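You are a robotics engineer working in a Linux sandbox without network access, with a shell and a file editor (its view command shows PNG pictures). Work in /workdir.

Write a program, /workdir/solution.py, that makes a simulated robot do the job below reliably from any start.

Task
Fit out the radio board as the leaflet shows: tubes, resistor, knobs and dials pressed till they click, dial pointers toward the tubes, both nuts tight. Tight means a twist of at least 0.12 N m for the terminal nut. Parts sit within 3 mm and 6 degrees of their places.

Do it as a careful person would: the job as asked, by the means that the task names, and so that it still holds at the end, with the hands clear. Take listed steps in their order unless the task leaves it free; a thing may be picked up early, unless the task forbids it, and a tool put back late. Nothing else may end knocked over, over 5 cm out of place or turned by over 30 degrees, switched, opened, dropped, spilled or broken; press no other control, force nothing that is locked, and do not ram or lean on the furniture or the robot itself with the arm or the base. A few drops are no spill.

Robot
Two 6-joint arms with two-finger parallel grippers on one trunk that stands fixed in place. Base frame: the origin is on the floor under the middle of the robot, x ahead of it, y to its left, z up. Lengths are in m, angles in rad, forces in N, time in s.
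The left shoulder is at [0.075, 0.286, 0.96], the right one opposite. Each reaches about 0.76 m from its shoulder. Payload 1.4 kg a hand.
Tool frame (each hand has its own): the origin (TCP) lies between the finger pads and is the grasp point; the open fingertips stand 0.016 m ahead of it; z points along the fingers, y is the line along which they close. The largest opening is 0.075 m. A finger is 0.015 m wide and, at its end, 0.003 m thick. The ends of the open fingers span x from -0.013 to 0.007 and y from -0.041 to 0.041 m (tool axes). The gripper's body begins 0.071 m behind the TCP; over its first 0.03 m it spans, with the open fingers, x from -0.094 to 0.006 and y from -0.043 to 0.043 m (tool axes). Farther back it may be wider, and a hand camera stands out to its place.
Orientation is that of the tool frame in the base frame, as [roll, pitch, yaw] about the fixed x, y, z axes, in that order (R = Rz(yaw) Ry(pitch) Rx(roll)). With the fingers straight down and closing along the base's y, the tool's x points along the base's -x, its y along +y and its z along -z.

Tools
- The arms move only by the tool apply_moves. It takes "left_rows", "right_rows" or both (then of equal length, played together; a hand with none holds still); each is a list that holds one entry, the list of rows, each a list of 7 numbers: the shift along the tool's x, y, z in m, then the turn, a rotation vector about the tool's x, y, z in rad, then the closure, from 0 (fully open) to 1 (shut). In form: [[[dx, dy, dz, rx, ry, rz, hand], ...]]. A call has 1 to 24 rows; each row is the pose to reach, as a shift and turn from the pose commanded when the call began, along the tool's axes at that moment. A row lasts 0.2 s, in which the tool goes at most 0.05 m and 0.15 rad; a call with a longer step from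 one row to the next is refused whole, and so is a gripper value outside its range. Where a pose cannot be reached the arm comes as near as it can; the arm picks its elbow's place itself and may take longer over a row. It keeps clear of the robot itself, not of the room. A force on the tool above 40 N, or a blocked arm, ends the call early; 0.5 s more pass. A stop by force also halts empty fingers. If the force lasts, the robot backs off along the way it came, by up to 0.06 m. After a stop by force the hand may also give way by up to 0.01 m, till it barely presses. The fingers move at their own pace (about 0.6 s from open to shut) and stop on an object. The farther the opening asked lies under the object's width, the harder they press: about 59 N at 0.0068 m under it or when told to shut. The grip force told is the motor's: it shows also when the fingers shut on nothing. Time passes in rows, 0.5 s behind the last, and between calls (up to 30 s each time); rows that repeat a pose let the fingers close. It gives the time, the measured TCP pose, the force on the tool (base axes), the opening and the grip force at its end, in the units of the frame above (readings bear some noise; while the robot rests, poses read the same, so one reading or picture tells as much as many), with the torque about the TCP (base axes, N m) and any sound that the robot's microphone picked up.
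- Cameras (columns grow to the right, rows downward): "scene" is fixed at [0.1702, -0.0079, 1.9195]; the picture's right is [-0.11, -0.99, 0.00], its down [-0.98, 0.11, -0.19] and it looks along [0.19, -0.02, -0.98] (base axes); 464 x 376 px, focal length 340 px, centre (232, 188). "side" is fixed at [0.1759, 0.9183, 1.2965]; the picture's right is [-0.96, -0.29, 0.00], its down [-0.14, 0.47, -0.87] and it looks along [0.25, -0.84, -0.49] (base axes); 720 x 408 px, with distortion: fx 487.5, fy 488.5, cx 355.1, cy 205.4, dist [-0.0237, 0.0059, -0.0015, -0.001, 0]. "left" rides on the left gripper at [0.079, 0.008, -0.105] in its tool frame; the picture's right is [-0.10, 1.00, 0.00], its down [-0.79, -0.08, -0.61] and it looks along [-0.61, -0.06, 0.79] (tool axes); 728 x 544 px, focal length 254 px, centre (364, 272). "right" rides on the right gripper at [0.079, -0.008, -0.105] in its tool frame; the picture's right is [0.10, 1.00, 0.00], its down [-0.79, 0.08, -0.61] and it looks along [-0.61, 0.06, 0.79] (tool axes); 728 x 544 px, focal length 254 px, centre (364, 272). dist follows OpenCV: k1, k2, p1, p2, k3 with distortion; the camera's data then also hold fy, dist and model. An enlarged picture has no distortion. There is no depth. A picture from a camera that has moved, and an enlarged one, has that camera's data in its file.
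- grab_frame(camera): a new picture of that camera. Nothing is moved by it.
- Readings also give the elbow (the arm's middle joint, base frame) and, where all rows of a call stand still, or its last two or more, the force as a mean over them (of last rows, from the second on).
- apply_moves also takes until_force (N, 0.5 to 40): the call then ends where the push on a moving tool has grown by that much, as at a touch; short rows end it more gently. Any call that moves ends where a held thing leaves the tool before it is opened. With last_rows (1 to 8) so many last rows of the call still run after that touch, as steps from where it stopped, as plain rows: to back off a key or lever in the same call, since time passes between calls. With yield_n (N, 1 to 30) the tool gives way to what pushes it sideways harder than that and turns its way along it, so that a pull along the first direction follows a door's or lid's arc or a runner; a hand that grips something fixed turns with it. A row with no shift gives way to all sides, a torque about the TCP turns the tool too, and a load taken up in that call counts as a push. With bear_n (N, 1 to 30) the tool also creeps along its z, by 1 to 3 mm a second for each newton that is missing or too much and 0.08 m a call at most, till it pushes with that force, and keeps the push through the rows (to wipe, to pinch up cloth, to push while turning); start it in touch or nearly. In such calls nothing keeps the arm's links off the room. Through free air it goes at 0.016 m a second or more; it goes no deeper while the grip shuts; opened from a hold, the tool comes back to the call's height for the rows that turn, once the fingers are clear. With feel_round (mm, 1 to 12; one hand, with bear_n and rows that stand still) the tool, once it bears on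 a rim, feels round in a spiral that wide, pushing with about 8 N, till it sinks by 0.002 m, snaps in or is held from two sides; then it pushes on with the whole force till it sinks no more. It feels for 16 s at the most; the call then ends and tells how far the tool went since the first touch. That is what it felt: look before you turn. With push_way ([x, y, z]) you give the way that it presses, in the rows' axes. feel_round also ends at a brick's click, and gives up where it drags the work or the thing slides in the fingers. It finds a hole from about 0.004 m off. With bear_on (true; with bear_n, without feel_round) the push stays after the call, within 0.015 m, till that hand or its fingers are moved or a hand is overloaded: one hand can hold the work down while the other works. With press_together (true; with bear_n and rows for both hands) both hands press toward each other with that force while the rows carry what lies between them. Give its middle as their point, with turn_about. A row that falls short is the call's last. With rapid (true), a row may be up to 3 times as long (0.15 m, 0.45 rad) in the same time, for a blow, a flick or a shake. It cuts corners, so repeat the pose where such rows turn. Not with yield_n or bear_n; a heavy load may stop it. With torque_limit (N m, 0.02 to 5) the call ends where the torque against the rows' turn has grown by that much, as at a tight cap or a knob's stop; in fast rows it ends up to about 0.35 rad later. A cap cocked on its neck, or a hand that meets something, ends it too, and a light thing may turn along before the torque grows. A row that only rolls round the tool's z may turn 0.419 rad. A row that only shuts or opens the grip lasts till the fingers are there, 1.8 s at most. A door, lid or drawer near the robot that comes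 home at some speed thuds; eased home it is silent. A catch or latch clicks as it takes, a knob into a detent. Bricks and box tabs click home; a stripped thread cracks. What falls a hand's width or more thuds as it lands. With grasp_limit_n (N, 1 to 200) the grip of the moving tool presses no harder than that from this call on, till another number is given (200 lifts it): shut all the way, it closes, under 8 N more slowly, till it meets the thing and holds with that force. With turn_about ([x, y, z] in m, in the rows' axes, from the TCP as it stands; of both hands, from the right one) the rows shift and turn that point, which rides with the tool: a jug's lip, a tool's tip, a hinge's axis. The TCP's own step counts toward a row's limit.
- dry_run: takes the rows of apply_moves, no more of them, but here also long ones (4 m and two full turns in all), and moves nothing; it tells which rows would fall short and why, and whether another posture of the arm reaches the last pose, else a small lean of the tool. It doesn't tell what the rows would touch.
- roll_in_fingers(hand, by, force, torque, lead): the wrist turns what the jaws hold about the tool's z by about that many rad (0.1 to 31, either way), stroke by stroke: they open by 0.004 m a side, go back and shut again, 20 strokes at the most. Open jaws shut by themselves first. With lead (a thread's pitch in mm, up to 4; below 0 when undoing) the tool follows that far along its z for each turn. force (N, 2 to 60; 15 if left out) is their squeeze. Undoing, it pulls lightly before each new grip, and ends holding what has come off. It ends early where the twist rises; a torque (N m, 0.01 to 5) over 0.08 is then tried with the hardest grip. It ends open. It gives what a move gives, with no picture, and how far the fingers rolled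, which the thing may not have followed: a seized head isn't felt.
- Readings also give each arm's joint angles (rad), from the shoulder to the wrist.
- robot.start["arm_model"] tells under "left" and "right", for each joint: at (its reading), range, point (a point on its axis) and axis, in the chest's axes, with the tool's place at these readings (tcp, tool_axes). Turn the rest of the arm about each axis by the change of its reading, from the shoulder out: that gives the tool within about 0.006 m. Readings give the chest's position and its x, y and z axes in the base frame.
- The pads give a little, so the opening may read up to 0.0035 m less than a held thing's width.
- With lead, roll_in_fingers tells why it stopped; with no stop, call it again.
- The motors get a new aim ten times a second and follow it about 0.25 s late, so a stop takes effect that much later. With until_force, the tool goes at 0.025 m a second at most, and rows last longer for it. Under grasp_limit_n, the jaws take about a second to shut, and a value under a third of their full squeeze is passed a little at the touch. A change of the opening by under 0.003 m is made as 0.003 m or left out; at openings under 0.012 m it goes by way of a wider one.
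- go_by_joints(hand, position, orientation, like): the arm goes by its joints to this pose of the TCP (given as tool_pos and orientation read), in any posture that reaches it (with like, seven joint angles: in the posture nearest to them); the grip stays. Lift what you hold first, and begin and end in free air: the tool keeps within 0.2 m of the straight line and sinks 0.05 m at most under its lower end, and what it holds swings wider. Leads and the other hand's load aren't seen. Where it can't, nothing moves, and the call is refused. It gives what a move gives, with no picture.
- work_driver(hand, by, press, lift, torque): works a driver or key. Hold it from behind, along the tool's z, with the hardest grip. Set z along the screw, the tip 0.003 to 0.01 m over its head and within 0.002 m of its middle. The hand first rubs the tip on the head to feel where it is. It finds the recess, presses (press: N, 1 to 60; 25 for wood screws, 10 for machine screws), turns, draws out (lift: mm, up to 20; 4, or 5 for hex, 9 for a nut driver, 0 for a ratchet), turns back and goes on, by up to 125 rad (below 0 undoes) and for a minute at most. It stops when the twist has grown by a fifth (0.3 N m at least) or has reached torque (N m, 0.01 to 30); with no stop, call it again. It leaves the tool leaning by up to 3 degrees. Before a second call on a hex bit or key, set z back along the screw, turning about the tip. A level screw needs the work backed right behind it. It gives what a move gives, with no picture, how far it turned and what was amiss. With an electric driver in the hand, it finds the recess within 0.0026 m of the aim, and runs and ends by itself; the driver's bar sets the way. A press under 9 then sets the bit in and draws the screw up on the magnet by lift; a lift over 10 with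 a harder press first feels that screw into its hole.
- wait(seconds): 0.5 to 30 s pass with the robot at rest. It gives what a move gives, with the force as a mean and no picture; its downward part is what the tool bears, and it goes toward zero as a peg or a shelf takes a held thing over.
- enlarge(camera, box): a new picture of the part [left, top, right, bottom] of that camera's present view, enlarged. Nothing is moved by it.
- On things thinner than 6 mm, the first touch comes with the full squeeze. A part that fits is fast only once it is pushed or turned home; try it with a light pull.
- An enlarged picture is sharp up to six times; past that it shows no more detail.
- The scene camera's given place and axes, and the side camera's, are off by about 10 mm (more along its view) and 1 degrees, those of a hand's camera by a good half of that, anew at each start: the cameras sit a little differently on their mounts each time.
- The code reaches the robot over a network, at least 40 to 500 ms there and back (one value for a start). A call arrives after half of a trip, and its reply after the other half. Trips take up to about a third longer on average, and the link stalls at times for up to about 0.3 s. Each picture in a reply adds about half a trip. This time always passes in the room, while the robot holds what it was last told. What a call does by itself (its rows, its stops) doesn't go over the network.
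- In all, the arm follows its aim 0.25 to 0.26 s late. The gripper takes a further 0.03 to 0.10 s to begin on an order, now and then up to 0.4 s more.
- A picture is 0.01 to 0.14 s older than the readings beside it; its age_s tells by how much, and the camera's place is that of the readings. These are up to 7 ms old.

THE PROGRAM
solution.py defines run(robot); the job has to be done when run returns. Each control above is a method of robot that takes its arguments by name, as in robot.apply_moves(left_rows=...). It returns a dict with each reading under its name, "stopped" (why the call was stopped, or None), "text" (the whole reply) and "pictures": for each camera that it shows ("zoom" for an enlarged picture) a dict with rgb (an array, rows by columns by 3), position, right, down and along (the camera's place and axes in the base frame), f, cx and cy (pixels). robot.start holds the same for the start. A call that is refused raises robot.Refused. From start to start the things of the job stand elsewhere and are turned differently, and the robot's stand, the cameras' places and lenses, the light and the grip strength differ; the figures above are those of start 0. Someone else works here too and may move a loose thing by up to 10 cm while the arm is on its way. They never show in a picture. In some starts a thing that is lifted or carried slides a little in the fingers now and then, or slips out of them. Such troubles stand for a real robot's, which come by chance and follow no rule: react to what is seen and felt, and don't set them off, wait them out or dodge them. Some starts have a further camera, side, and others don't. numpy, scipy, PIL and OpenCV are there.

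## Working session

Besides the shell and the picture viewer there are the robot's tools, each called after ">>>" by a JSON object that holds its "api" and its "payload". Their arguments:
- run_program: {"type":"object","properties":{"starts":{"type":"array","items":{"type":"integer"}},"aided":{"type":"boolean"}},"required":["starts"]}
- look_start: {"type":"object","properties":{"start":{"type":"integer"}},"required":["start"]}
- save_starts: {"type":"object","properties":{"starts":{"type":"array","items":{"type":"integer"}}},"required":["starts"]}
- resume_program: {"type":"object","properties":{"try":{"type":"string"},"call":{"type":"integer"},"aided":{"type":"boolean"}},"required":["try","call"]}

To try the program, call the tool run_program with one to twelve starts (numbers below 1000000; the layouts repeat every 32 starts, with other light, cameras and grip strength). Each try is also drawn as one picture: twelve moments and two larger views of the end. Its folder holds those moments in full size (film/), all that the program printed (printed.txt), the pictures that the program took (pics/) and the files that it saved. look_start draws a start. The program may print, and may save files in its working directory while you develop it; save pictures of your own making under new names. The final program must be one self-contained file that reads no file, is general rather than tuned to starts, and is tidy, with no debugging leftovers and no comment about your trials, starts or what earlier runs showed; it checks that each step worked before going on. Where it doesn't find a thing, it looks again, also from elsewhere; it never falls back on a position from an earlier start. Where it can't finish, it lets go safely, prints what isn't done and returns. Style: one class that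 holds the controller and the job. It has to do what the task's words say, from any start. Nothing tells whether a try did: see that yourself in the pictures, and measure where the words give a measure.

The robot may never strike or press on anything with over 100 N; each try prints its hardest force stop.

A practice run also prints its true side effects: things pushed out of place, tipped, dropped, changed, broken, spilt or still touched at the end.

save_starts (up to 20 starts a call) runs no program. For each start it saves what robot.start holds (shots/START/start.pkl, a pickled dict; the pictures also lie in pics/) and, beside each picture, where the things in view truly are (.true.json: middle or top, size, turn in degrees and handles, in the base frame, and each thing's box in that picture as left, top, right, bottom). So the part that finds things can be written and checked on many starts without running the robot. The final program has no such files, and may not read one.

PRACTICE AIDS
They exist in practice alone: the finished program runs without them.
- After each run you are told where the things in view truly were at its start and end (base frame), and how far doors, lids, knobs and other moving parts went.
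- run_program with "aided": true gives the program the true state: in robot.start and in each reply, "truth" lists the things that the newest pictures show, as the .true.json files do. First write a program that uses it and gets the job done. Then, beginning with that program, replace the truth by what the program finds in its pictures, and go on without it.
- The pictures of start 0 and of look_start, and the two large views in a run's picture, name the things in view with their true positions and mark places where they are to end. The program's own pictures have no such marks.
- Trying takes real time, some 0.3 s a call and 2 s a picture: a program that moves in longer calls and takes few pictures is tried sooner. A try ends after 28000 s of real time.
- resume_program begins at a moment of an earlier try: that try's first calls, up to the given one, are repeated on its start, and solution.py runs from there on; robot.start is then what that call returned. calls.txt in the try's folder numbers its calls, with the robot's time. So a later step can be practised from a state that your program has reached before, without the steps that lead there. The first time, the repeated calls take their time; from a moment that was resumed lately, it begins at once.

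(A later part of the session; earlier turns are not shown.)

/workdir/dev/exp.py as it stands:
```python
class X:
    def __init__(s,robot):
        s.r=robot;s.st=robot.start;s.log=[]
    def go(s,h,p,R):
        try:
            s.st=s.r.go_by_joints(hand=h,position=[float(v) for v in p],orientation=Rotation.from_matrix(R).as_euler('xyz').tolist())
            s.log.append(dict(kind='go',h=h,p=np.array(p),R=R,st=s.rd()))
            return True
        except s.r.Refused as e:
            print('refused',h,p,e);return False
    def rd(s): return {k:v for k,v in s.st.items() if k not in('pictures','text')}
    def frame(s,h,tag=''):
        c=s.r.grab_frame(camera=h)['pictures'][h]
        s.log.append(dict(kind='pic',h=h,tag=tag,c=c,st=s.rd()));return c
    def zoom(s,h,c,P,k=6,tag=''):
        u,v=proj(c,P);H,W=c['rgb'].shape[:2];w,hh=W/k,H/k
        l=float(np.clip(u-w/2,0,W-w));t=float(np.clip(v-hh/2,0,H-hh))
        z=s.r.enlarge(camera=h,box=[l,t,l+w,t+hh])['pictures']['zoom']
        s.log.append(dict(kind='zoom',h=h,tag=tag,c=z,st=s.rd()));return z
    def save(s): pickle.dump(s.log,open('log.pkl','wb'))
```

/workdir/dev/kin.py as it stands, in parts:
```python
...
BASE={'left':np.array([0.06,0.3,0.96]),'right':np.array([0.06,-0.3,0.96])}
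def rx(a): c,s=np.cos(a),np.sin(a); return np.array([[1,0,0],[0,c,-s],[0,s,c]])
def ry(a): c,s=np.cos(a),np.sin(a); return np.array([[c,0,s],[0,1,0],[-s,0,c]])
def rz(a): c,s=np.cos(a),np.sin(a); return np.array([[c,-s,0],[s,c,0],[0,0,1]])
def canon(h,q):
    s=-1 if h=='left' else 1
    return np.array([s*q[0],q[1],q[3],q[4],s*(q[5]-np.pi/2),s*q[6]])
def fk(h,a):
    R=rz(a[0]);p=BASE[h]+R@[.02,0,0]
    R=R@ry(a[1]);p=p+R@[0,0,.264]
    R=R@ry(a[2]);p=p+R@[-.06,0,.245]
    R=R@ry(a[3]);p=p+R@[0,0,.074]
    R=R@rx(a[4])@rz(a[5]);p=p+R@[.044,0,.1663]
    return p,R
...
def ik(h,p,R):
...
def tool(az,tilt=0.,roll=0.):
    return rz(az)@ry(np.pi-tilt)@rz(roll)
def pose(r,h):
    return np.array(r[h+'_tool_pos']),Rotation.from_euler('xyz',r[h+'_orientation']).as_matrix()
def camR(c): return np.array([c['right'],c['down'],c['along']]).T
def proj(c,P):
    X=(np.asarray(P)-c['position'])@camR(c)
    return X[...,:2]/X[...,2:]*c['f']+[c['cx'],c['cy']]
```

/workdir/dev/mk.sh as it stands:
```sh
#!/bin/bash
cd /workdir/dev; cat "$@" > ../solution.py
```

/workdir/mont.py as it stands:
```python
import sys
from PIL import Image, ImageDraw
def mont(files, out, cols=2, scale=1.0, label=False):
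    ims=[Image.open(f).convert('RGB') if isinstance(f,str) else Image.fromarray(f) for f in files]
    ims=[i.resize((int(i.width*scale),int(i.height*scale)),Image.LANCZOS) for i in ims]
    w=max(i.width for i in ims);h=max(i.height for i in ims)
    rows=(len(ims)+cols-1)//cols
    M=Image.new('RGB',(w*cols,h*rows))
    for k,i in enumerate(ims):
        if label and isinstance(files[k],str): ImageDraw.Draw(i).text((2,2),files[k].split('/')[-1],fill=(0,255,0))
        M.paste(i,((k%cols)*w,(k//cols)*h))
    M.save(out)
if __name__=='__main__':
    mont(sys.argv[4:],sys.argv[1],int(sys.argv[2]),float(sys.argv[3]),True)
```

View /workdir/tmp/a.png

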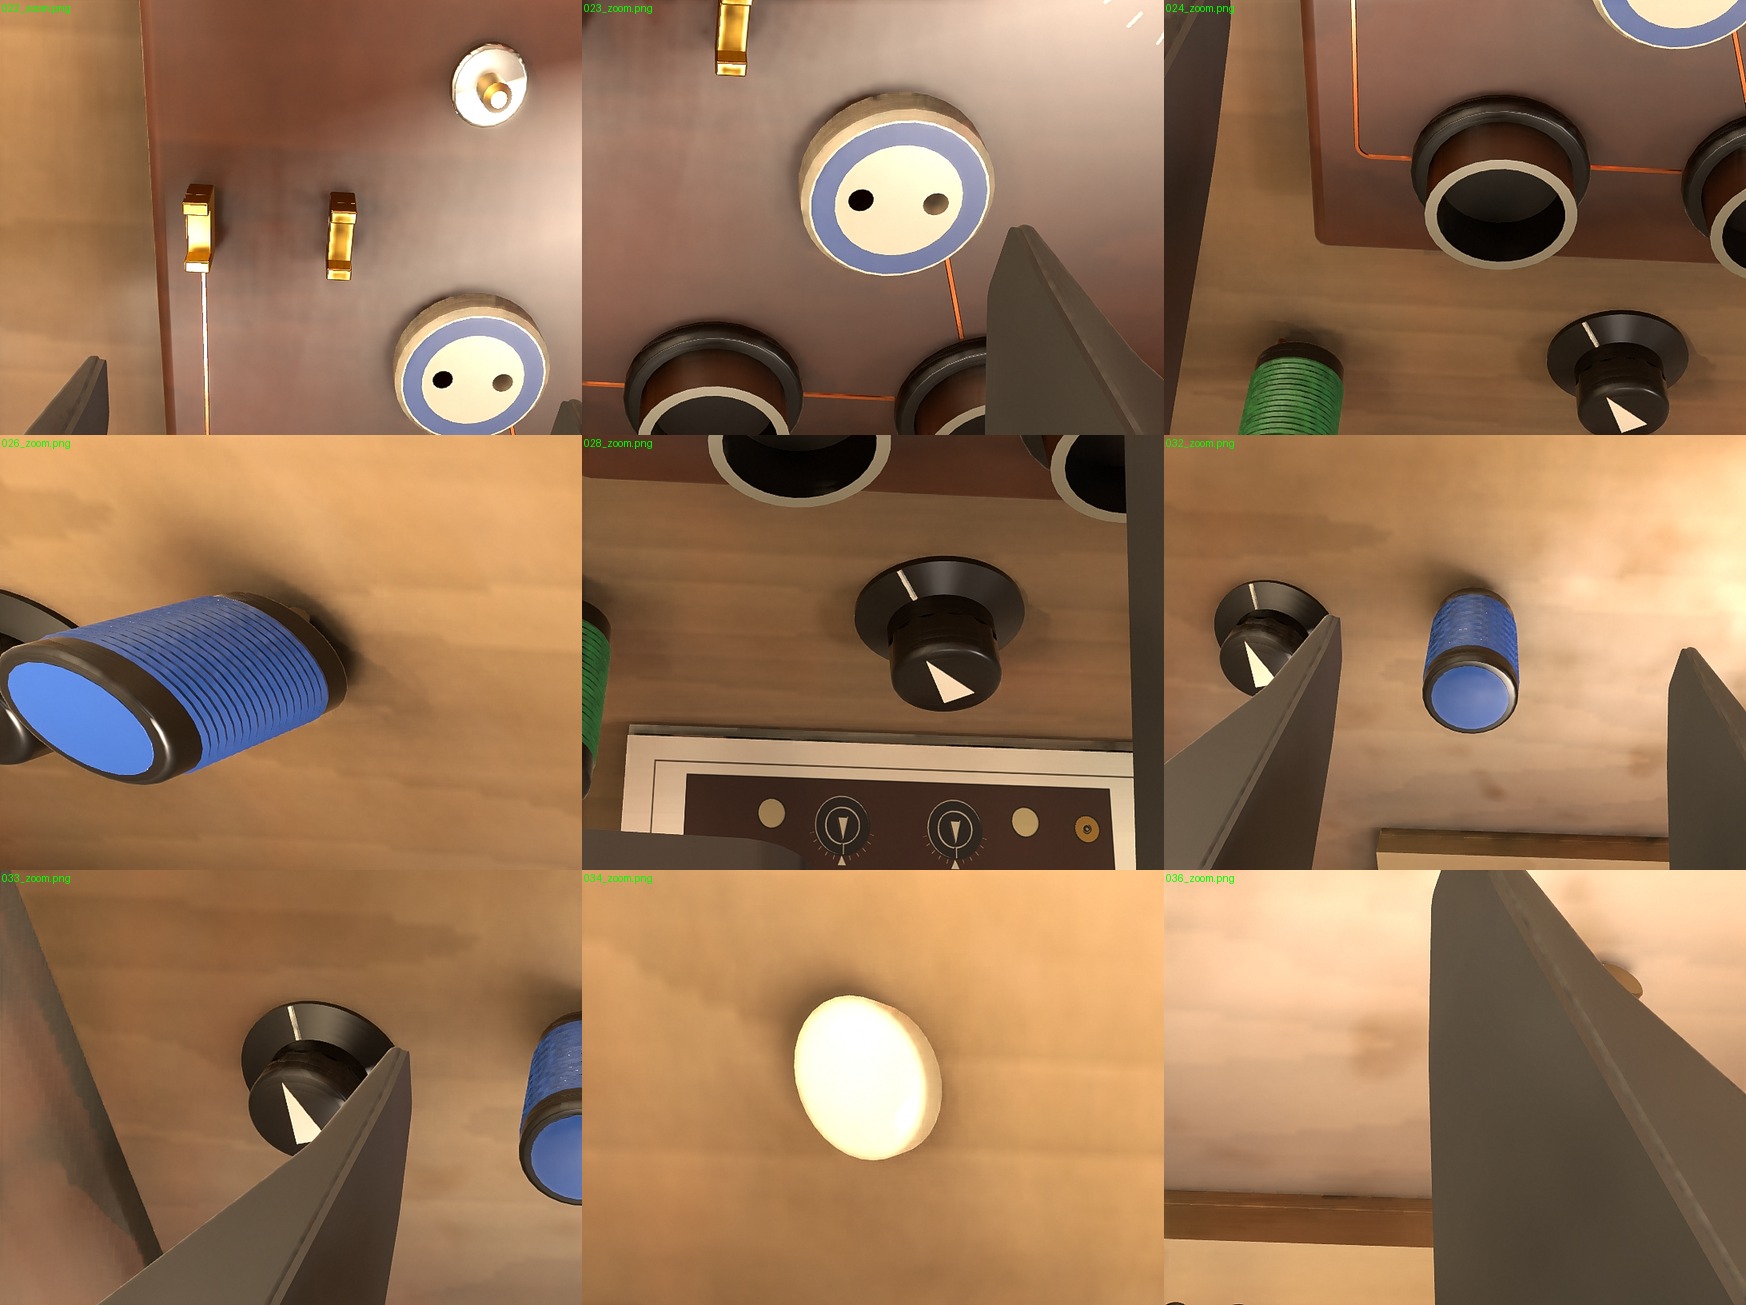

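View /workdir/tmp/b.png

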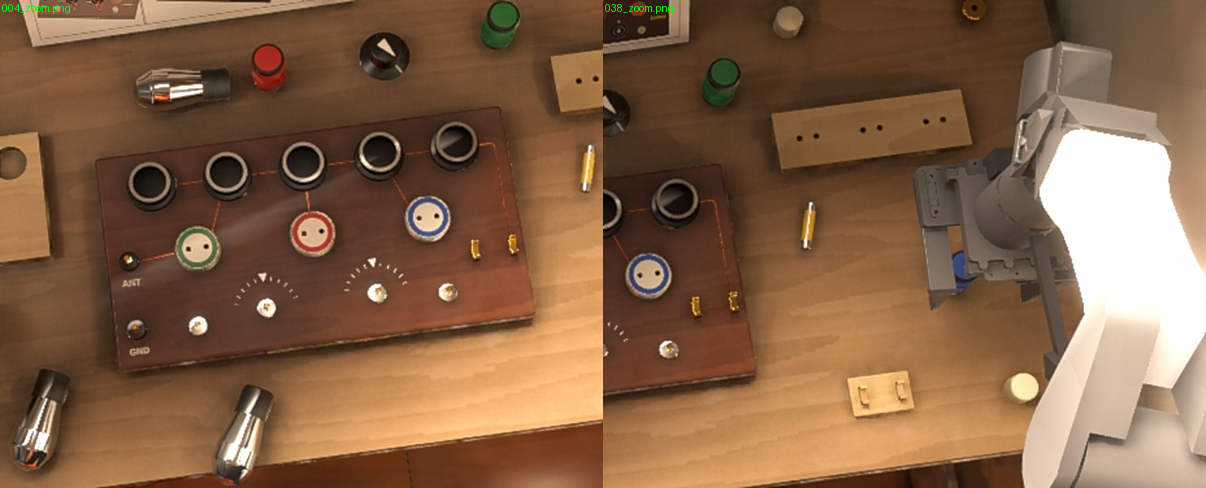

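```bash
cd /workdir/dev; cat > e2.py <<'EOF'
def run(robot):
    x=X(robot)
    B=np.array([t['centre'] for t in robot.start['truth'] if t['name']=='radio board'][0]) if 'truth' in robot.start else None
    print(B)
    rng=np.random.default_rng(1)
    x.go('right',[.25,-.45,.97],tool(-.6))
    x.go('left',[.25,.45,.97],tool(.6))
    c=x.frame('scene')
    x.zoom('scene',c,B,3)
    for h in('left','right'):
        n=0
        while n<22:
            p=B+[rng.uniform(-.15,.05),rng.uniform(-.2,.2),0];p[2]=rng.uniform(.86,.95)
            az=np.arctan2(*(p-BASE[h])[1::-1])
            R=tool(az+rng.uniform(-1.2,1.2),rng.uniform(0,.8),0)
            R=R@rz(rng.uniform(-1.6,1.6))
            a=ik(h,p,R)
            if a is None or abs(a[3])>1.5 or abs(a[5])>2 or a[2]<.5 or a[2]>3: continue
            cam=p+R@[.079,0,-.105];al=R@[-.61,0,.79]
            if cam[2]<.88 or (B-cam)@al/np.linalg.norm(B-cam)<.85: continue
            d=(B-cam)@R
            if d[0]/d[2]<-.7: continue
            if not x.go(h,p,R): continue
            n+=1
            c=x.frame(h)
            if n%2: x.zoom(h,c,B,2)
        x.go(h,[.25,.45*np.sign(BASE[h][1]),.97],tool(.6*np.sign(BASE[h][1])))
    x.save()
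EOF
./mk.sh kin.py exp.py e2.py
```

```text
(no output)
```

>>> {"api": "run_program", "payload": {"starts": [0,6,7], "aided": true}}

```text
start 0: the program ran to its end; ended at 124 s after 116 calls; force stops 0; side effects: none; picture: runs/006_start0/film.png
truly, at the start (base frame, m): radio board middle [0.435, -0.05, 0.762], turned -90.0 degrees; green coil middle [0.608, -0.25, 0.768], turned -116.0 degrees; red coil middle [0.596, -0.031, 0.768], turned 5.0 degrees; blue coil middle [0.399, -0.43, 0.768], turned -20.0 degrees; copper shield can middle [0.334, 0.409, 0.773], turned -88.0 degrees; copper shield can middle [0.39, 0.277, 0.773], turned -152.0 degrees; silvered amplifier tube middle [0.594, 0.052, 0.758], turned -160.0 degrees; silvered amplifier tube middle [0.3, 0.214, 0.758], turned -92.0 degrees; silvered amplifier tube middle [0.46, 0.475, 0.758], turned 54.0 degrees; amber detector tube middle [0.666, 0.358, 0.758], turned 30.0 degrees; silvered amplifier tube middle [0.262, 0.037, 0.758], turned -97.0 degrees; tuning dial middle [0.605, -0.143, 0.752], turned 125.0 degrees; tuning dial middle [0.413, -0.508, 0.752], turned 104.0 degrees; rheostat knob middle [0.67, -0.329, 0.75], turned -115.0 degrees; rheostat knob middle [0.29, -0.475, 0.75], turned -32.0 degrees; terminal nut middle [0.725, -0.327, 0.746], turned -146.0 degrees
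truly, at the end (base frame, m): radio board middle [0.435, -0.05, 0.762], turned -90.0 degrees; green coil middle [0.608, -0.25, 0.768], turned -116.0 degrees; red coil middle [0.596, -0.031, 0.768], turned 5.0 degrees; blue coil middle [0.399, -0.43, 0.768], turned -20.0 degrees; copper shield can middle [0.334, 0.409, 0.773], turned -88.0 degrees; copper shield can middle [0.39, 0.277, 0.773], turned -152.0 degrees; silvered amplifier tube middle [0.594, 0.052, 0.758], turned -160.0 degrees; silvered amplifier tube middle [0.3, 0.214, 0.758], turned -92.0 degrees; silvered amplifier tube middle [0.46, 0.475, 0.758], turned 54.0 degrees; amber detector tube middle [0.666, 0.358, 0.758], turned 30.0 degrees; silvered amplifier tube middle [0.262, 0.037, 0.758], turned -97.0 degrees; tuning dial middle [0.605, -0.143, 0.752], turned 125.0 degrees; tuning dial middle [0.413, -0.508, 0.752], turned 104.0 degrees; rheostat knob middle [0.67, -0.329, 0.75], turned -115.0 degrees; rheostat knob middle [0.29, -0.475, 0.75], turned -32.0 degrees; terminal nut middle [0.725, -0.327, 0.746], turned -146.0 degrees
[ 0.435 -0.05   0.762]

start 6: the program ran to its end; ended at 79 s after 116 calls; force stops 0; side effects: none; picture: runs/006_start6/film.png
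truly, at the start (base frame, m): radio board middle [0.395, -0.006, 0.762], turned -91.0 degrees; green coil middle [0.547, -0.175, 0.768], turned 59.0 degrees; red coil middle [0.402, -0.286, 0.768], turned -97.0 degrees; blue coil middle [0.574, -0.333, 0.768], turned -7.0 degrees; copper shield can middle [0.231, 0.206, 0.773], turned 145.0 degrees; copper shield can middle [0.272, 0.329, 0.773], turned 158.0 degrees; silvered amplifier tube middle [0.353, 0.326, 0.758], turned -176.0 degrees; silvered amplifier tube middle [0.645, 0.331, 0.758], turned -44.0 degrees; silvered amplifier tube middle [0.572, 0.137, 0.758], turned 37.0 degrees; amber detector tube middle [0.24, 0.054, 0.758], turned -133.0 degrees; silvered amplifier tube middle [0.246, 0.446, 0.758], turned 17.0 degrees; tuning dial middle [0.641, -0.447, 0.752], turned 171.0 degrees; tuning dial middle [0.395, -0.46, 0.752], turned 165.0 degrees; rheostat knob middle [0.374, -0.364, 0.75], turned 82.0 degrees; rheostat knob middle [0.581, 0.025, 0.75], turned -71.0 degrees; terminal nut middle [0.219, -0.159, 0.746], turned 2.0 degrees
truly, at the end (base frame, m): radio board middle [0.395, -0.006, 0.762], turned -91.0 degrees; green coil middle [0.547, -0.175, 0.768], turned 59.0 degrees; red coil middle [0.402, -0.286, 0.768], turned -97.0 degrees; blue coil middle [0.574, -0.333, 0.768], turned -7.0 degrees; copper shield can middle [0.231, 0.206, 0.773], turned 145.0 degrees; copper shield can middle [0.272, 0.329, 0.773], turned 158.0 degrees; silvered amplifier tube middle [0.353, 0.326, 0.758], turned -176.0 degrees; silvered amplifier tube middle [0.645, 0.331, 0.758], turned -44.0 degrees; silvered amplifier tube middle [0.572, 0.137, 0.758], turned 37.0 degrees; amber detector tube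 middle [0.24, 0.054, 0.758], turned -133.0 degrees; silvered amplifier tube middle [0.246, 0.446, 0.758], turned 17.0 degrees; tuning dial middle [0.641, -0.447, 0.752], turned 171.0 degrees; tuning dial middle [0.395, -0.46, 0.752], turned 165.0 degrees; rheostat knob middle [0.374, -0.364, 0.75], turned 82.0 degrees; rheostat knob middle [0.581, 0.025, 0.75], turned -71.0 degrees; terminal nut middle [0.219, -0.159, 0.746], turned 2.0 degrees
[ 0.395 -0.006  0.762]

start 7: the program ran to its end; ended at 77 s after 116 calls; force stops 0; side effects: none; picture: runs/006_start7/film.png
truly, at the start (base frame, m): radio board middle [0.403, -0.031, 0.762], turned -90.0 degrees; green coil middle [0.395, -0.433, 0.768], turned 139.0 degrees; red coil middle [0.588, -0.289, 0.768], turned 86.0 degrees; blue coil middle [0.558, -0.217, 0.768], turned -129.0 degrees; copper shield can middle [0.34, 0.214, 0.773], turned -66.0 degrees; copper shield can middle [0.425, 0.437, 0.773], turned -137.0 degrees; silvered amplifier tube middle [0.212, 0.353, 0.758], turned 31.0 degrees; silvered amplifier tube middle [0.335, 0.288, 0.758], turned -68.0 degrees; silvered amplifier tube middle [0.555, 0.168, 0.758], turned 172.0 degrees; amber detector tube middle [0.212, 0.032, 0.758], turned -133.0 degrees; silvered amplifier tube middle [0.319, 0.384, 0.758], turned 82.0 degrees; tuning dial middle [0.246, -0.096, 0.752], turned 179.0 degrees; tuning dial middle [0.713, -0.344, 0.752], turned -74.0 degrees; rheostat knob middle [0.394, -0.366, 0.75], turned 111.0 degrees; rheostat knob middle [0.27, -0.491, 0.75], turned -20.0 degrees; terminal nut middle [0.677, -0.509, 0.746], turned 120.0 degrees
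truly, at the end (base frame, m): radio board middle [0.403, -0.031, 0.762], turned -90.0 degrees; green coil middle [0.395, -0.433, 0.768], turned 139.0 degrees; red coil middle [0.588, -0.289, 0.768], turned 86.0 degrees; blue coil middle [0.558, -0.217, 0.768], turned -129.0 degrees; copper shield can middle [0.34, 0.214, 0.773], turned -66.0 degrees; copper shield can middle [0.425, 0.437, 0.773], turned -137.0 degrees; silvered amplifier tube middle [0.212, 0.353, 0.758], turned 31.0 degrees; silvered amplifier tube middle [0.335, 0.288, 0.758], turned -68.0 degrees; silvered amplifier tube middle [0.555, 0.168, 0.758], turned 172.0 degrees; amber detector tube middle [0.212, 0.032, 0.758], turned -133.0 degrees; silvered amplifier tube middle [0.319, 0.384, 0.758], turned 82.0 degrees; tuning dial middle [0.246, -0.096, 0.752], turned 179.0 degrees; tuning dial middle [0.713, -0.344, 0.752], turned -74.0 degrees; rheostat knob middle [0.394, -0.366, 0.75], turned 111.0 degrees; rheostat knob middle [0.27, -0.491, 0.75], turned -20.0 degrees; terminal nut middle [0.677, -0.509, 0.746], turned 120.0 degrees
[ 0.403 -0.031  0.762]
```

```bash
ls /workdir/runs
```

```text
002_start0
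004_start0
005_start0
006_start0
006_start6
006_start7
```

```bash
cd /workdir/dev; cat > b1.py <<'EOF'
from kin import *
L=pickle.load(open('../runs/006_start0/log.pkl','rb'))
z=[l for l in L if l['kind']=='zoom'][0]['c']
# board frame -> base
Rb=rz(-np.pi/2);tb=np.array([.435,-.05,.74])
def rect(c,h,s=4000):
    xs=np.arange(-.21,.21,1/s);ys=np.arange(.12,-.12,-1/s)
    Xg,Yg=np.meshgrid(xs,ys)
    P=np.stack([Xg,Yg,np.full_like(Xg,h)],-1)@Rb.T+tb
    uv=proj(c,P).astype(np.float32)-.5
    return cv2.remap(c['rgb'],uv[...,0],uv[...,1],cv2.INTER_CUBIC)
im=rect(z,.02)
for x in range(-200,201,20): cv2.line(im,(840+x*4,0),(840+x*4,10),(255,255,0));cv2.putText(im,str(x),(825+x*4,25),0,.4,(255,255,0))
for y in range(-120,121,20): cv2.line(im,(0,480-y*4),(10,480-y*4),(255,255,0));cv2.putText(im,str(y),(12,484-y*4),0,.4,(255,255,0))
cv2.imwrite('../tmp/a.png',im[...,::-1])
import sys;sys.path.append('..')
from mont import mont
mont([l['c']['rgb'] for l in L if l['kind']=='pic' and l['h']!='scene'][0:44:4],'../tmp/b.png',4,.6)
for l in L:
    if l['kind']=='go':
        p,R=pose(l['st'],l['h'])
        a=canon(l['h'],l['st'][l['h']+'_joint angles']);ac=ik(l['h'],l['p'],l['R'])
        print(l['h'],(p-l['p'])*1e3,np.degrees(a-ac).round(2),((fk(l['h'],a)[0]-p)*1e3).round(1))
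EOF
python3 b1.py | head -24
```

```text
right [ 1.1 -0.5 -2.8] [ 0.27  0.26  0.38 -0.62  0.3  -0.18] [-0.2  0.  -0.1]
left [ 1.7  2.7 -0.8] [ 0.01  0.43 -0.31 -0.33 -0.3  -0.1 ] [ 0.  -0.3 -0. ]
left [-0.0314 -4.316   2.7896] [-0.41 -0.42  0.26 -0.64 -0.04 -0.08] [-0.3  0.3 -0.1]
left [ 0.2564 -1.3326 -1.3549] [ 0.01  0.44 -0.3  -0.04  0.32  0.22] [-0.  -0.1 -0.1]
left [ 0.9158 -0.764  -1.3382] [ 0.07  0.54 -0.46  0.28  0.21 -0.19] [-0.5 -0.1 -0. ]
left [0.1963 0.8262 0.4174] [ 0.06 -0.29  0.31 -0.25 -0.19 -0.24] [-0.   0.   0.1]
left [-0.238  -0.3657  1.7979] [ 0.05 -0.21 -0.22  0.17  0.14 -0.44] [0.3 0.1 0.5]
left [ 0.774  -0.0426  1.7625] [ 0.02 -0.47  0.5  -0.39 -0.28  0.32] [-0.   0.9 -0.3]
left [ 1.0477  1.3509 -2.3373] [ 0.06  0.48 -0.2   0.26 -0.42 -0.04] [-0.4  0.3 -0.2]
left [-0.0406  0.2124 -1.1475] [-0.14  0.52 -0.36  0.42 -0.25  0.09] [-0.1 -0.1 -0.1]
left [-1.9986  1.3788  0.2949] [ 0.09 -0.4   0.37  0.11  0.19 -0.12] [0.7 0.  0.4]
left [-0.5422 -1.3458 -0.101 ] [-0.04  0.21 -0.19  0.24  0.37 -0.12] [-0.4  0.4 -0.3]
left [1.1293 0.6787 1.7397] [ 0.03 -0.29 -0.05  0.13 -0.36  0.14] [-0.1  0.1  0.3]
left [1.0072 0.8186 1.1288] [ 0.11 -0.56  0.63 -0.52 -0.22 -0.19] [-0.2  0.3 -0.1]
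left [-0.261   1.0747 -1.8039] [ 0.02  0.17  0.04  0.13 -0.38 -0.09] [ 0.1  0.3 -0.2]
left [ 0.4496 -1.1535 -1.7873] [ 0.06  0.53 -0.68  0.4   0.23 -0.28] [ 0.2 -0.   0.3]
left [ 0.5733 -0.4273 -2.0668] [-0.03  0.32 -0.06 -0.27 -0.15  0.24] [ 0.5 -0.3  0.3]
left [-0.7768 -0.7816 -2.0668] [ 0.05  0.36 -0.09  0.06  0.49  0.08] [-0.2  0.3  0.1]
left [0.1753 0.4282 1.5511] [ 0.14 -0.43  0.45 -0.31  0.04 -0.21] [ 0.3  0.4 -0.4]
left [-0.1789  0.3322 -2.3264] [-0.01  0.27  0.07 -0.16  0.07  0.28] [-0.2 -0.3  0.1]
left [-0.2796 -0.1759 -3.9895] [-0.16  0.55 -0.16  0.16 -0.34 -0.07] [-0.3  0.1 -0.4]
left [1.3712 0.0905 1.7279] [-0.03 -0.5   0.34 -0.45 -0.36  0.08] [-0.3 -0.2  0.5]
left [ 0.9551  0.2143 -1.4851] [-0.11  0.69 -0.76  0.62 -0.59 -0.27] [ 0.2  0.2 -0.2]
left [-2.1828 -0.1827 -3.7703] [-0.03  0.21  0.36  0.01  0.4  -0.07] [-0.3  0.2  0. ]
```

View /workdir/tmp/a.png

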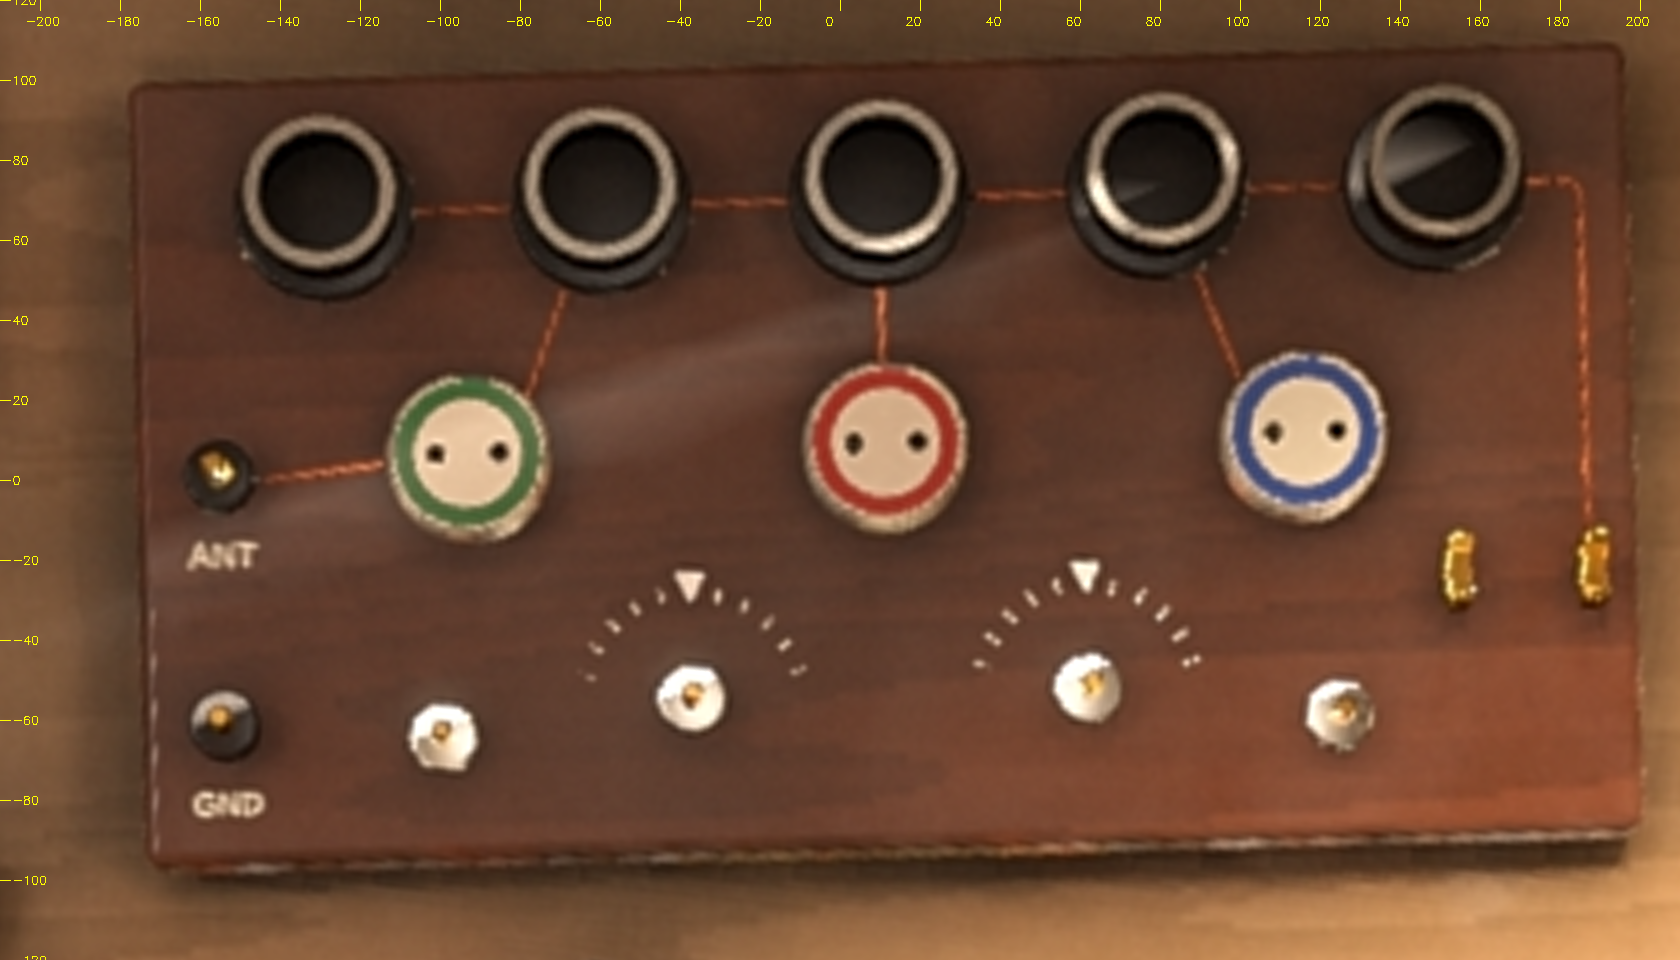

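View /workdir/tmp/b.png

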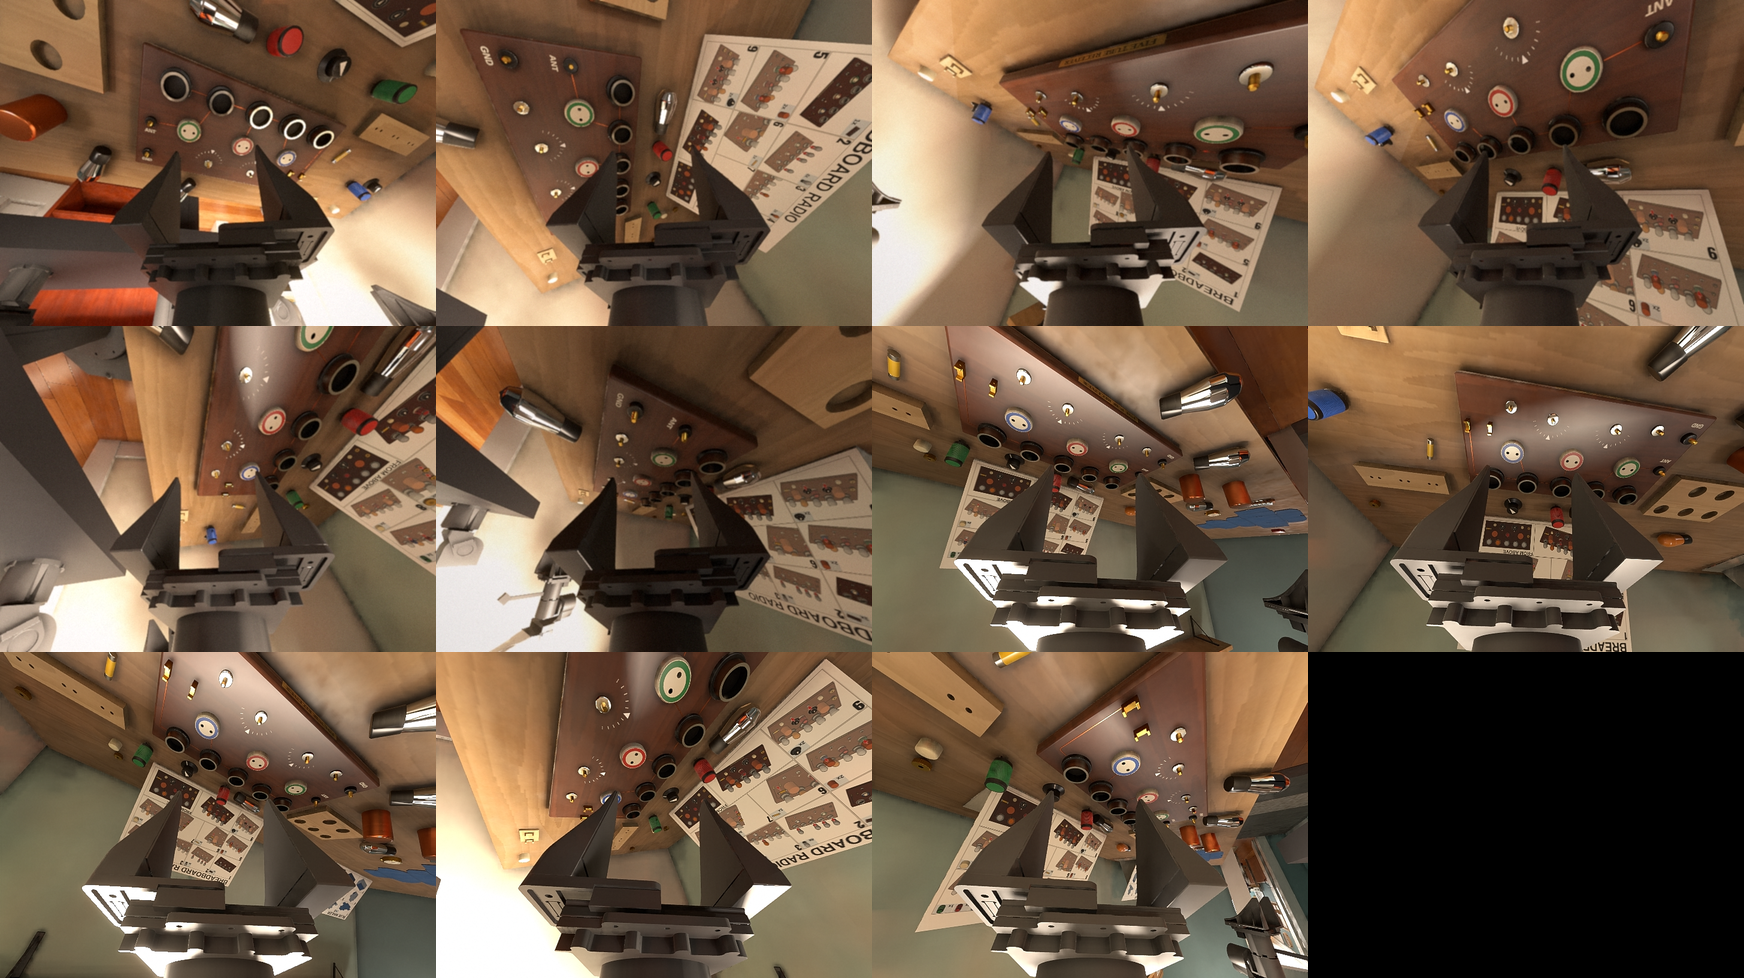

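```bash
cd /workdir/dev; cat > trk.py <<'EOF'
from kin import *
from scipy.optimize import least_squares
def rotv(v): return cv2.Rodrigues(np.asarray(v,float))[0]
def circ(c,r,n,sign):
    a=(np.arange(n)+.5)*2*np.pi/n
    N=np.stack([np.cos(a),np.sin(a),0*a],1)
    return np.asarray(c)+r*N, N*sign      # N points toward the brighter side
def seg(a,b,n,sign=1):
    a,b=np.array(a,float),np.array(b,float);t=(np.arange(n)+.5)/n
    d=(b-a)/np.linalg.norm(b-a)
    return a+t[:,None]*(b-a),np.tile(np.cross([0,0,1],d)*sign,(n,1))
PAR=dict(sy=66.,sx=70.,sz=44.,sri=15.5,sro=19.3,cx=105.,cy=0.,cz=28.,cri=14.3,cro=18.7,hx=8.,hr=2.4,top=20.,dx=50.,dy=-61.,kx=113.,ky=-69.,wz=23.,wr=8.5,t0=26.,t1=34.,tw=4.,kr0=26.5,kr1=30.,ka=15.,kw=.4)
def model(p):
    p={k:v/1e3 for k,v in p.items()};M=[];tag=[]
    def add(x,t): M.append(x);tag.extend([t]*len(x[0]))
    for i in range(-2,3):
        c=[i*p['sx'],p['sy'],p['sz']]
        add(circ(c,p['sri'],20,1),0);add(circ(c,p['sro'],20,-1),1)
    for i in(-1,0,1):
        c=np.array([i*p['cx'],p['cy'],p['cz']])
        add(circ(c,p['cri'],24,-1),2);add(circ(c,p['cro'],24,1),3)
        for s in(-1,1): add(circ(c+[s*p['hx'],0,0],p['hr'],6,1),4)
    for s in(-1,1):
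        add(circ([s*p['dx'],p['dy'],p['wz']],p['wr'],12,-1),5);add(circ([s*p['kx'],p['ky'],p['wz']],p['wr'],12,-1),5)
        c=np.array([s*p['dx'],p['dy'],p['top']])
        A,B,C=c+[0,p['t0'],0],c+[p['tw'],p['t1'],0],c+[-p['tw'],p['t1'],0]
        for a,b in((A,B),(B,C),(C,A)): add(seg(a+(b-a)*.15,b+(a-b)*.15,3),6)
        for k in(-5,-4,-3,-2,-1,1,2,3,4,5):
            a=np.radians(k*p['ka']*1e3);e=np.array([np.sin(a),np.cos(a),0]);n=np.array([e[1],-e[0],0])
            m=c+e*(p['kr0']+p['kr1'])/2
            add((np.array([m+n*p['kw'],m-n*p['kw']]),np.array([-n,n])),7)
    return np.vstack([m[0] for m in M]),np.vstack([m[1] for m in M]),np.array(tag)
def prj(K,R,t,P):
    X=P@R.T+t
    return X[:,:2]/np.maximum(X[:,2:],1e-3)*K[0]+K[1:]
def normals(K,R,t,P,N):
    uv=prj(K,R,t,P);T=np.cross([0,0,1],N)
    d=prj(K,R,t,P+T*1e-4)-uv;n=np.stack([d[:,1],-d[:,0]],1);n/=np.linalg.norm(n,axis=1,keepdims=True)+1e-12
    s=np.sign(((prj(K,R,t,P+N*1e-4)-uv)*n).sum(1))
    return uv,n*s[:,None]
def grey(rgb): return cv2.GaussianBlur(np.sqrt(rgb.astype(np.float32).mean(2)/255+.01),(0,0),.6)
def samp(im,uv): return cv2.remap(im,(uv[...,0]-.5).astype(np.float32),(uv[...,1]-.5).astype(np.float32),cv2.INTER_LINEAR,borderMode=cv2.BORDER_REPLICATE)
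def search(g,uv,n,reach):
    o=np.arange(-reach-1.5,reach+1.51,.5)
    pr=samp(g,uv[:,None]+o[None,:,None]*n[:,None])
    d=pr[:,2:]-pr[:,:-2];o=o[1:-1]
    pk=(d[:,1:-1]>=d[:,:-2])&(d[:,1:-1]>d[:,2:])
    sc=np.where(pk,np.minimum(d[:,1:-1],.08)*np.exp(-.5*(o[1:-1]/reach)**2),-1)
    k=sc.argmax(1)+1;i=np.arange(len(k));a,b,c=d[i,k-1],d[i,k],d[i,k+1]
    off=o[k]+.5*np.clip(.5*(a-c)/(a-2*b+c-1e-9),-1,1)
    return off,np.where(sc.max(1)>0,b,0)
def gripmask(c,h,base):
    return None
def visible(K,R,t,P,shape,Kb):
    uv=prj(K,R,t,P);ub=prj(Kb,R,t,P)
    ok=(uv[:,0]>3)&(uv[:,1]>3)&(uv[:,0]<shape[1]-3)&(uv[:,1]<shape[0]-3)&((P@R.T+t)[:,2]>.02)
    return ok&(ub[:,1]<380)&~((ub[:,1]>235+0*ub[:,0])&(abs(abs(ub[:,0]-368)-75-(ub[:,1]-235)*.35)<18+(ub[:,1]-235)*.5))
def icp(g,K,R,t,M,ok,reaches):
    P,N=M[0][ok],M[1][ok]
    for reach in reaches:
        uv,n=normals(K,R,t,P,N);off,s=search(g,uv,n,reach)
        X=P@R.T+t;iz=1/X[:,2]
        a=K[0]*iz[:,None]*np.c_[n,-(n*X[:,:2]).sum(1)*iz]
        J=np.c_[np.cross(X,a),a];w0=np.clip(s/.04,0,1)**2;x=np.zeros(6)
        for _ in range(5):
            r=off-J@x;w=w0/(1+(r/(.25*reach))**2)**2
            x=np.linalg.solve(J.T@(J*w[:,None])+np.diag([10,10,10,1e3,1e3,1e3]),J.T@(w*off))
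        D=rotv(x[:3]);R=D@R;t=D@t+x[3:]
    r=off-J@x
    return R,t,(w0*np.exp(-.5*(r/.5)**2)).sum()/len(P),uv+n*off[:,None],n,w0*(abs(r)<1)
def coarse(rgb,K,R,t,M,Kb,span=50):
    g=grey(rgb);gx=cv2.Sobel(g,cv2.CV_32F,1,0)/8;gy=cv2.Sobel(g,cv2.CV_32F,0,1)/8
    mag=np.hypot(gx,gy);f=np.minimum(mag,.04)/(mag+1e-6)/.04
    D=[]
    for k in range(8):
        a=k*np.pi/4;c=(gx*np.cos(a)+gy*np.sin(a))/(mag+1e-6)
        D.append(cv2.GaussianBlur(cv2.dilate((f*mag*np.clip(c,0,1)**4).astype(np.float32),np.ones((3,3))),(0,0),1))
    D=np.array(D);D-=D.mean(0)*.7
    ok=visible(K,R,t,M[0],rgb.shape,Kb)&(M[2]<6)&(M[2]!=4);P,N=M[0][ok],M[1][ok];H=[]
    if len(P)<20: return None
    a=np.radians(np.arange(-9,9.1,.5))
    for roll in np.radians(np.arange(-8,8.1,2)):
        R1=rz(roll)@R;t1=rz(roll)@t;uv,n=normals(K,R1,t1,P,N);k=np.round(np.arctan2(n[:,1],n[:,0])/(np.pi/4)).astype(int)%8
        X=P@R1.T+t1
        for ax in a:
            Y=np.einsum('kij,nj->kni',np.array([ry(b) for b in a])@rx(ax),X);u=(Y[...,:2]/Y[...,2:]*K[0]+K[1:]).astype(int)
            s=D[k,u[...,1].clip(0,g.shape[0]-1),u[...,0].clip(0,g.shape[1]-1)].mean(1)
            j=s.argmax();Q=ry(a[j])@rx(ax);H.append((s[j],Q@R1,Q@t1))
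    H.sort(key=lambda h:-h[0]);best=None
    for s,R1,t1 in H[:12]:
        o=icp(g,K,R1,t1,M,visible(K,R1,t1,M[0],rgb.shape,Kb)&(M[2]<6)&(M[2]!=4),(8,6,5,4,3,3,2,2))
        if best is None or o[2]>best[2]: best=o
    return best[:3]
def draw(rgb,K,R,t,M,s=1):
    im=cv2.resize(rgb,None,fx=s,fy=s,interpolation=cv2.INTER_CUBIC)
    for u in prj(K,R,t,M[0])*s: cv2.circle(im,tuple(((u-.5)*8).astype(int).clip(-1e5,1e5).astype(int).tolist()),6,(0,255,0),-1,cv2.LINE_AA,3)
    return im
EOF
cat > b2.py <<'EOF'
from trk import *
import sys;sys.path.append('..')
from mont import mont
M=model(PAR);V=[]
for st,(B,yaw) in {0:([.435,-.05,.74],-90),6:([.395,-.006,.74],-91),7:([.403,-.031,.74],-90)}.items():
    L=pickle.load(open(f'../runs/006_start{st}/log.pkl','rb'));Rb=rz(np.radians(yaw))
    for l in L:
        if l['kind']=='go' or l['h']=='scene': continue
        c=l['c'];K=np.array([c['f'],c['cx'],c['cy']])
        if l['kind']=='pic':
            Kb=K;R0=camR(c).T@Rb;t0=camR(c).T@(B-c['position'])
            o=coarse(c['rgb'],K,R0,t0,M,Kb)
            if o is None: continue
            V.append(dict(start=st,h=l['h'],st=l['st'],c=c,B=np.array(B),Rb=Rb,R=o[0],t=o[1],s=o[2],ims=[(c['rgb'],K)]))
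        else: V[-1]['ims'].append((c['rgb'],K))
pickle.dump(V,open('/tmp/V.pkl','wb'))
print(np.array([v['s'] for v in V]).round(2))
mont([draw(v['ims'][-1][0],v['ims'][-1][1],v['R'],v['t'],M) for v in V[0:132:22]],'../tmp/a.png',3,.8)
EOF
time python3 b2.py
```

```text
[0.45 0.33 0.35 0.36 0.52 0.37 0.42 0.32 0.23 0.33 0.34 0.36 0.33 0.38 0.35 0.35 0.37 0.35 0.34 0.36 0.3  0.4  0.51 0.47 0.46 0.48 0.49 0.51 0.46 0.43 0.48 0.41 0.47
 0.48 0.44 0.41 0.4  0.52 0.43 0.35 0.52 0.44 0.39 0.46 0.6  0.45 0.42 0.46 0.5  0.41 0.53 0.45 0.37 0.46 0.4  0.45 0.38 0.4  0.46 0.38 0.46 0.38 0.43 0.41 0.42 0.4
 0.41 0.42 0.4  0.5  0.39 0.37 0.46 0.56 0.39 0.45 0.45 0.33 0.39 0.52 0.4  0.44 0.4  0.39 0.51 0.42 0.45 0.34 0.52 0.44 0.4  0.43 0.52 0.34 0.46 0.4  0.32 0.44 0.38
 0.41 0.4  0.4  0.39 0.39 0.41 0.41 0.38 0.39 0.36 0.46 0.44 0.52 0.45 0.42 0.45 0.55 0.42 0.44 0.49 0.49 0.41 0.49 0.47 0.56 0.42 0.44 0.34 0.5  0.47 0.42 0.39 0.46]
real	1m0.445s
user	0m58.689s
sys	0m1.824s
```

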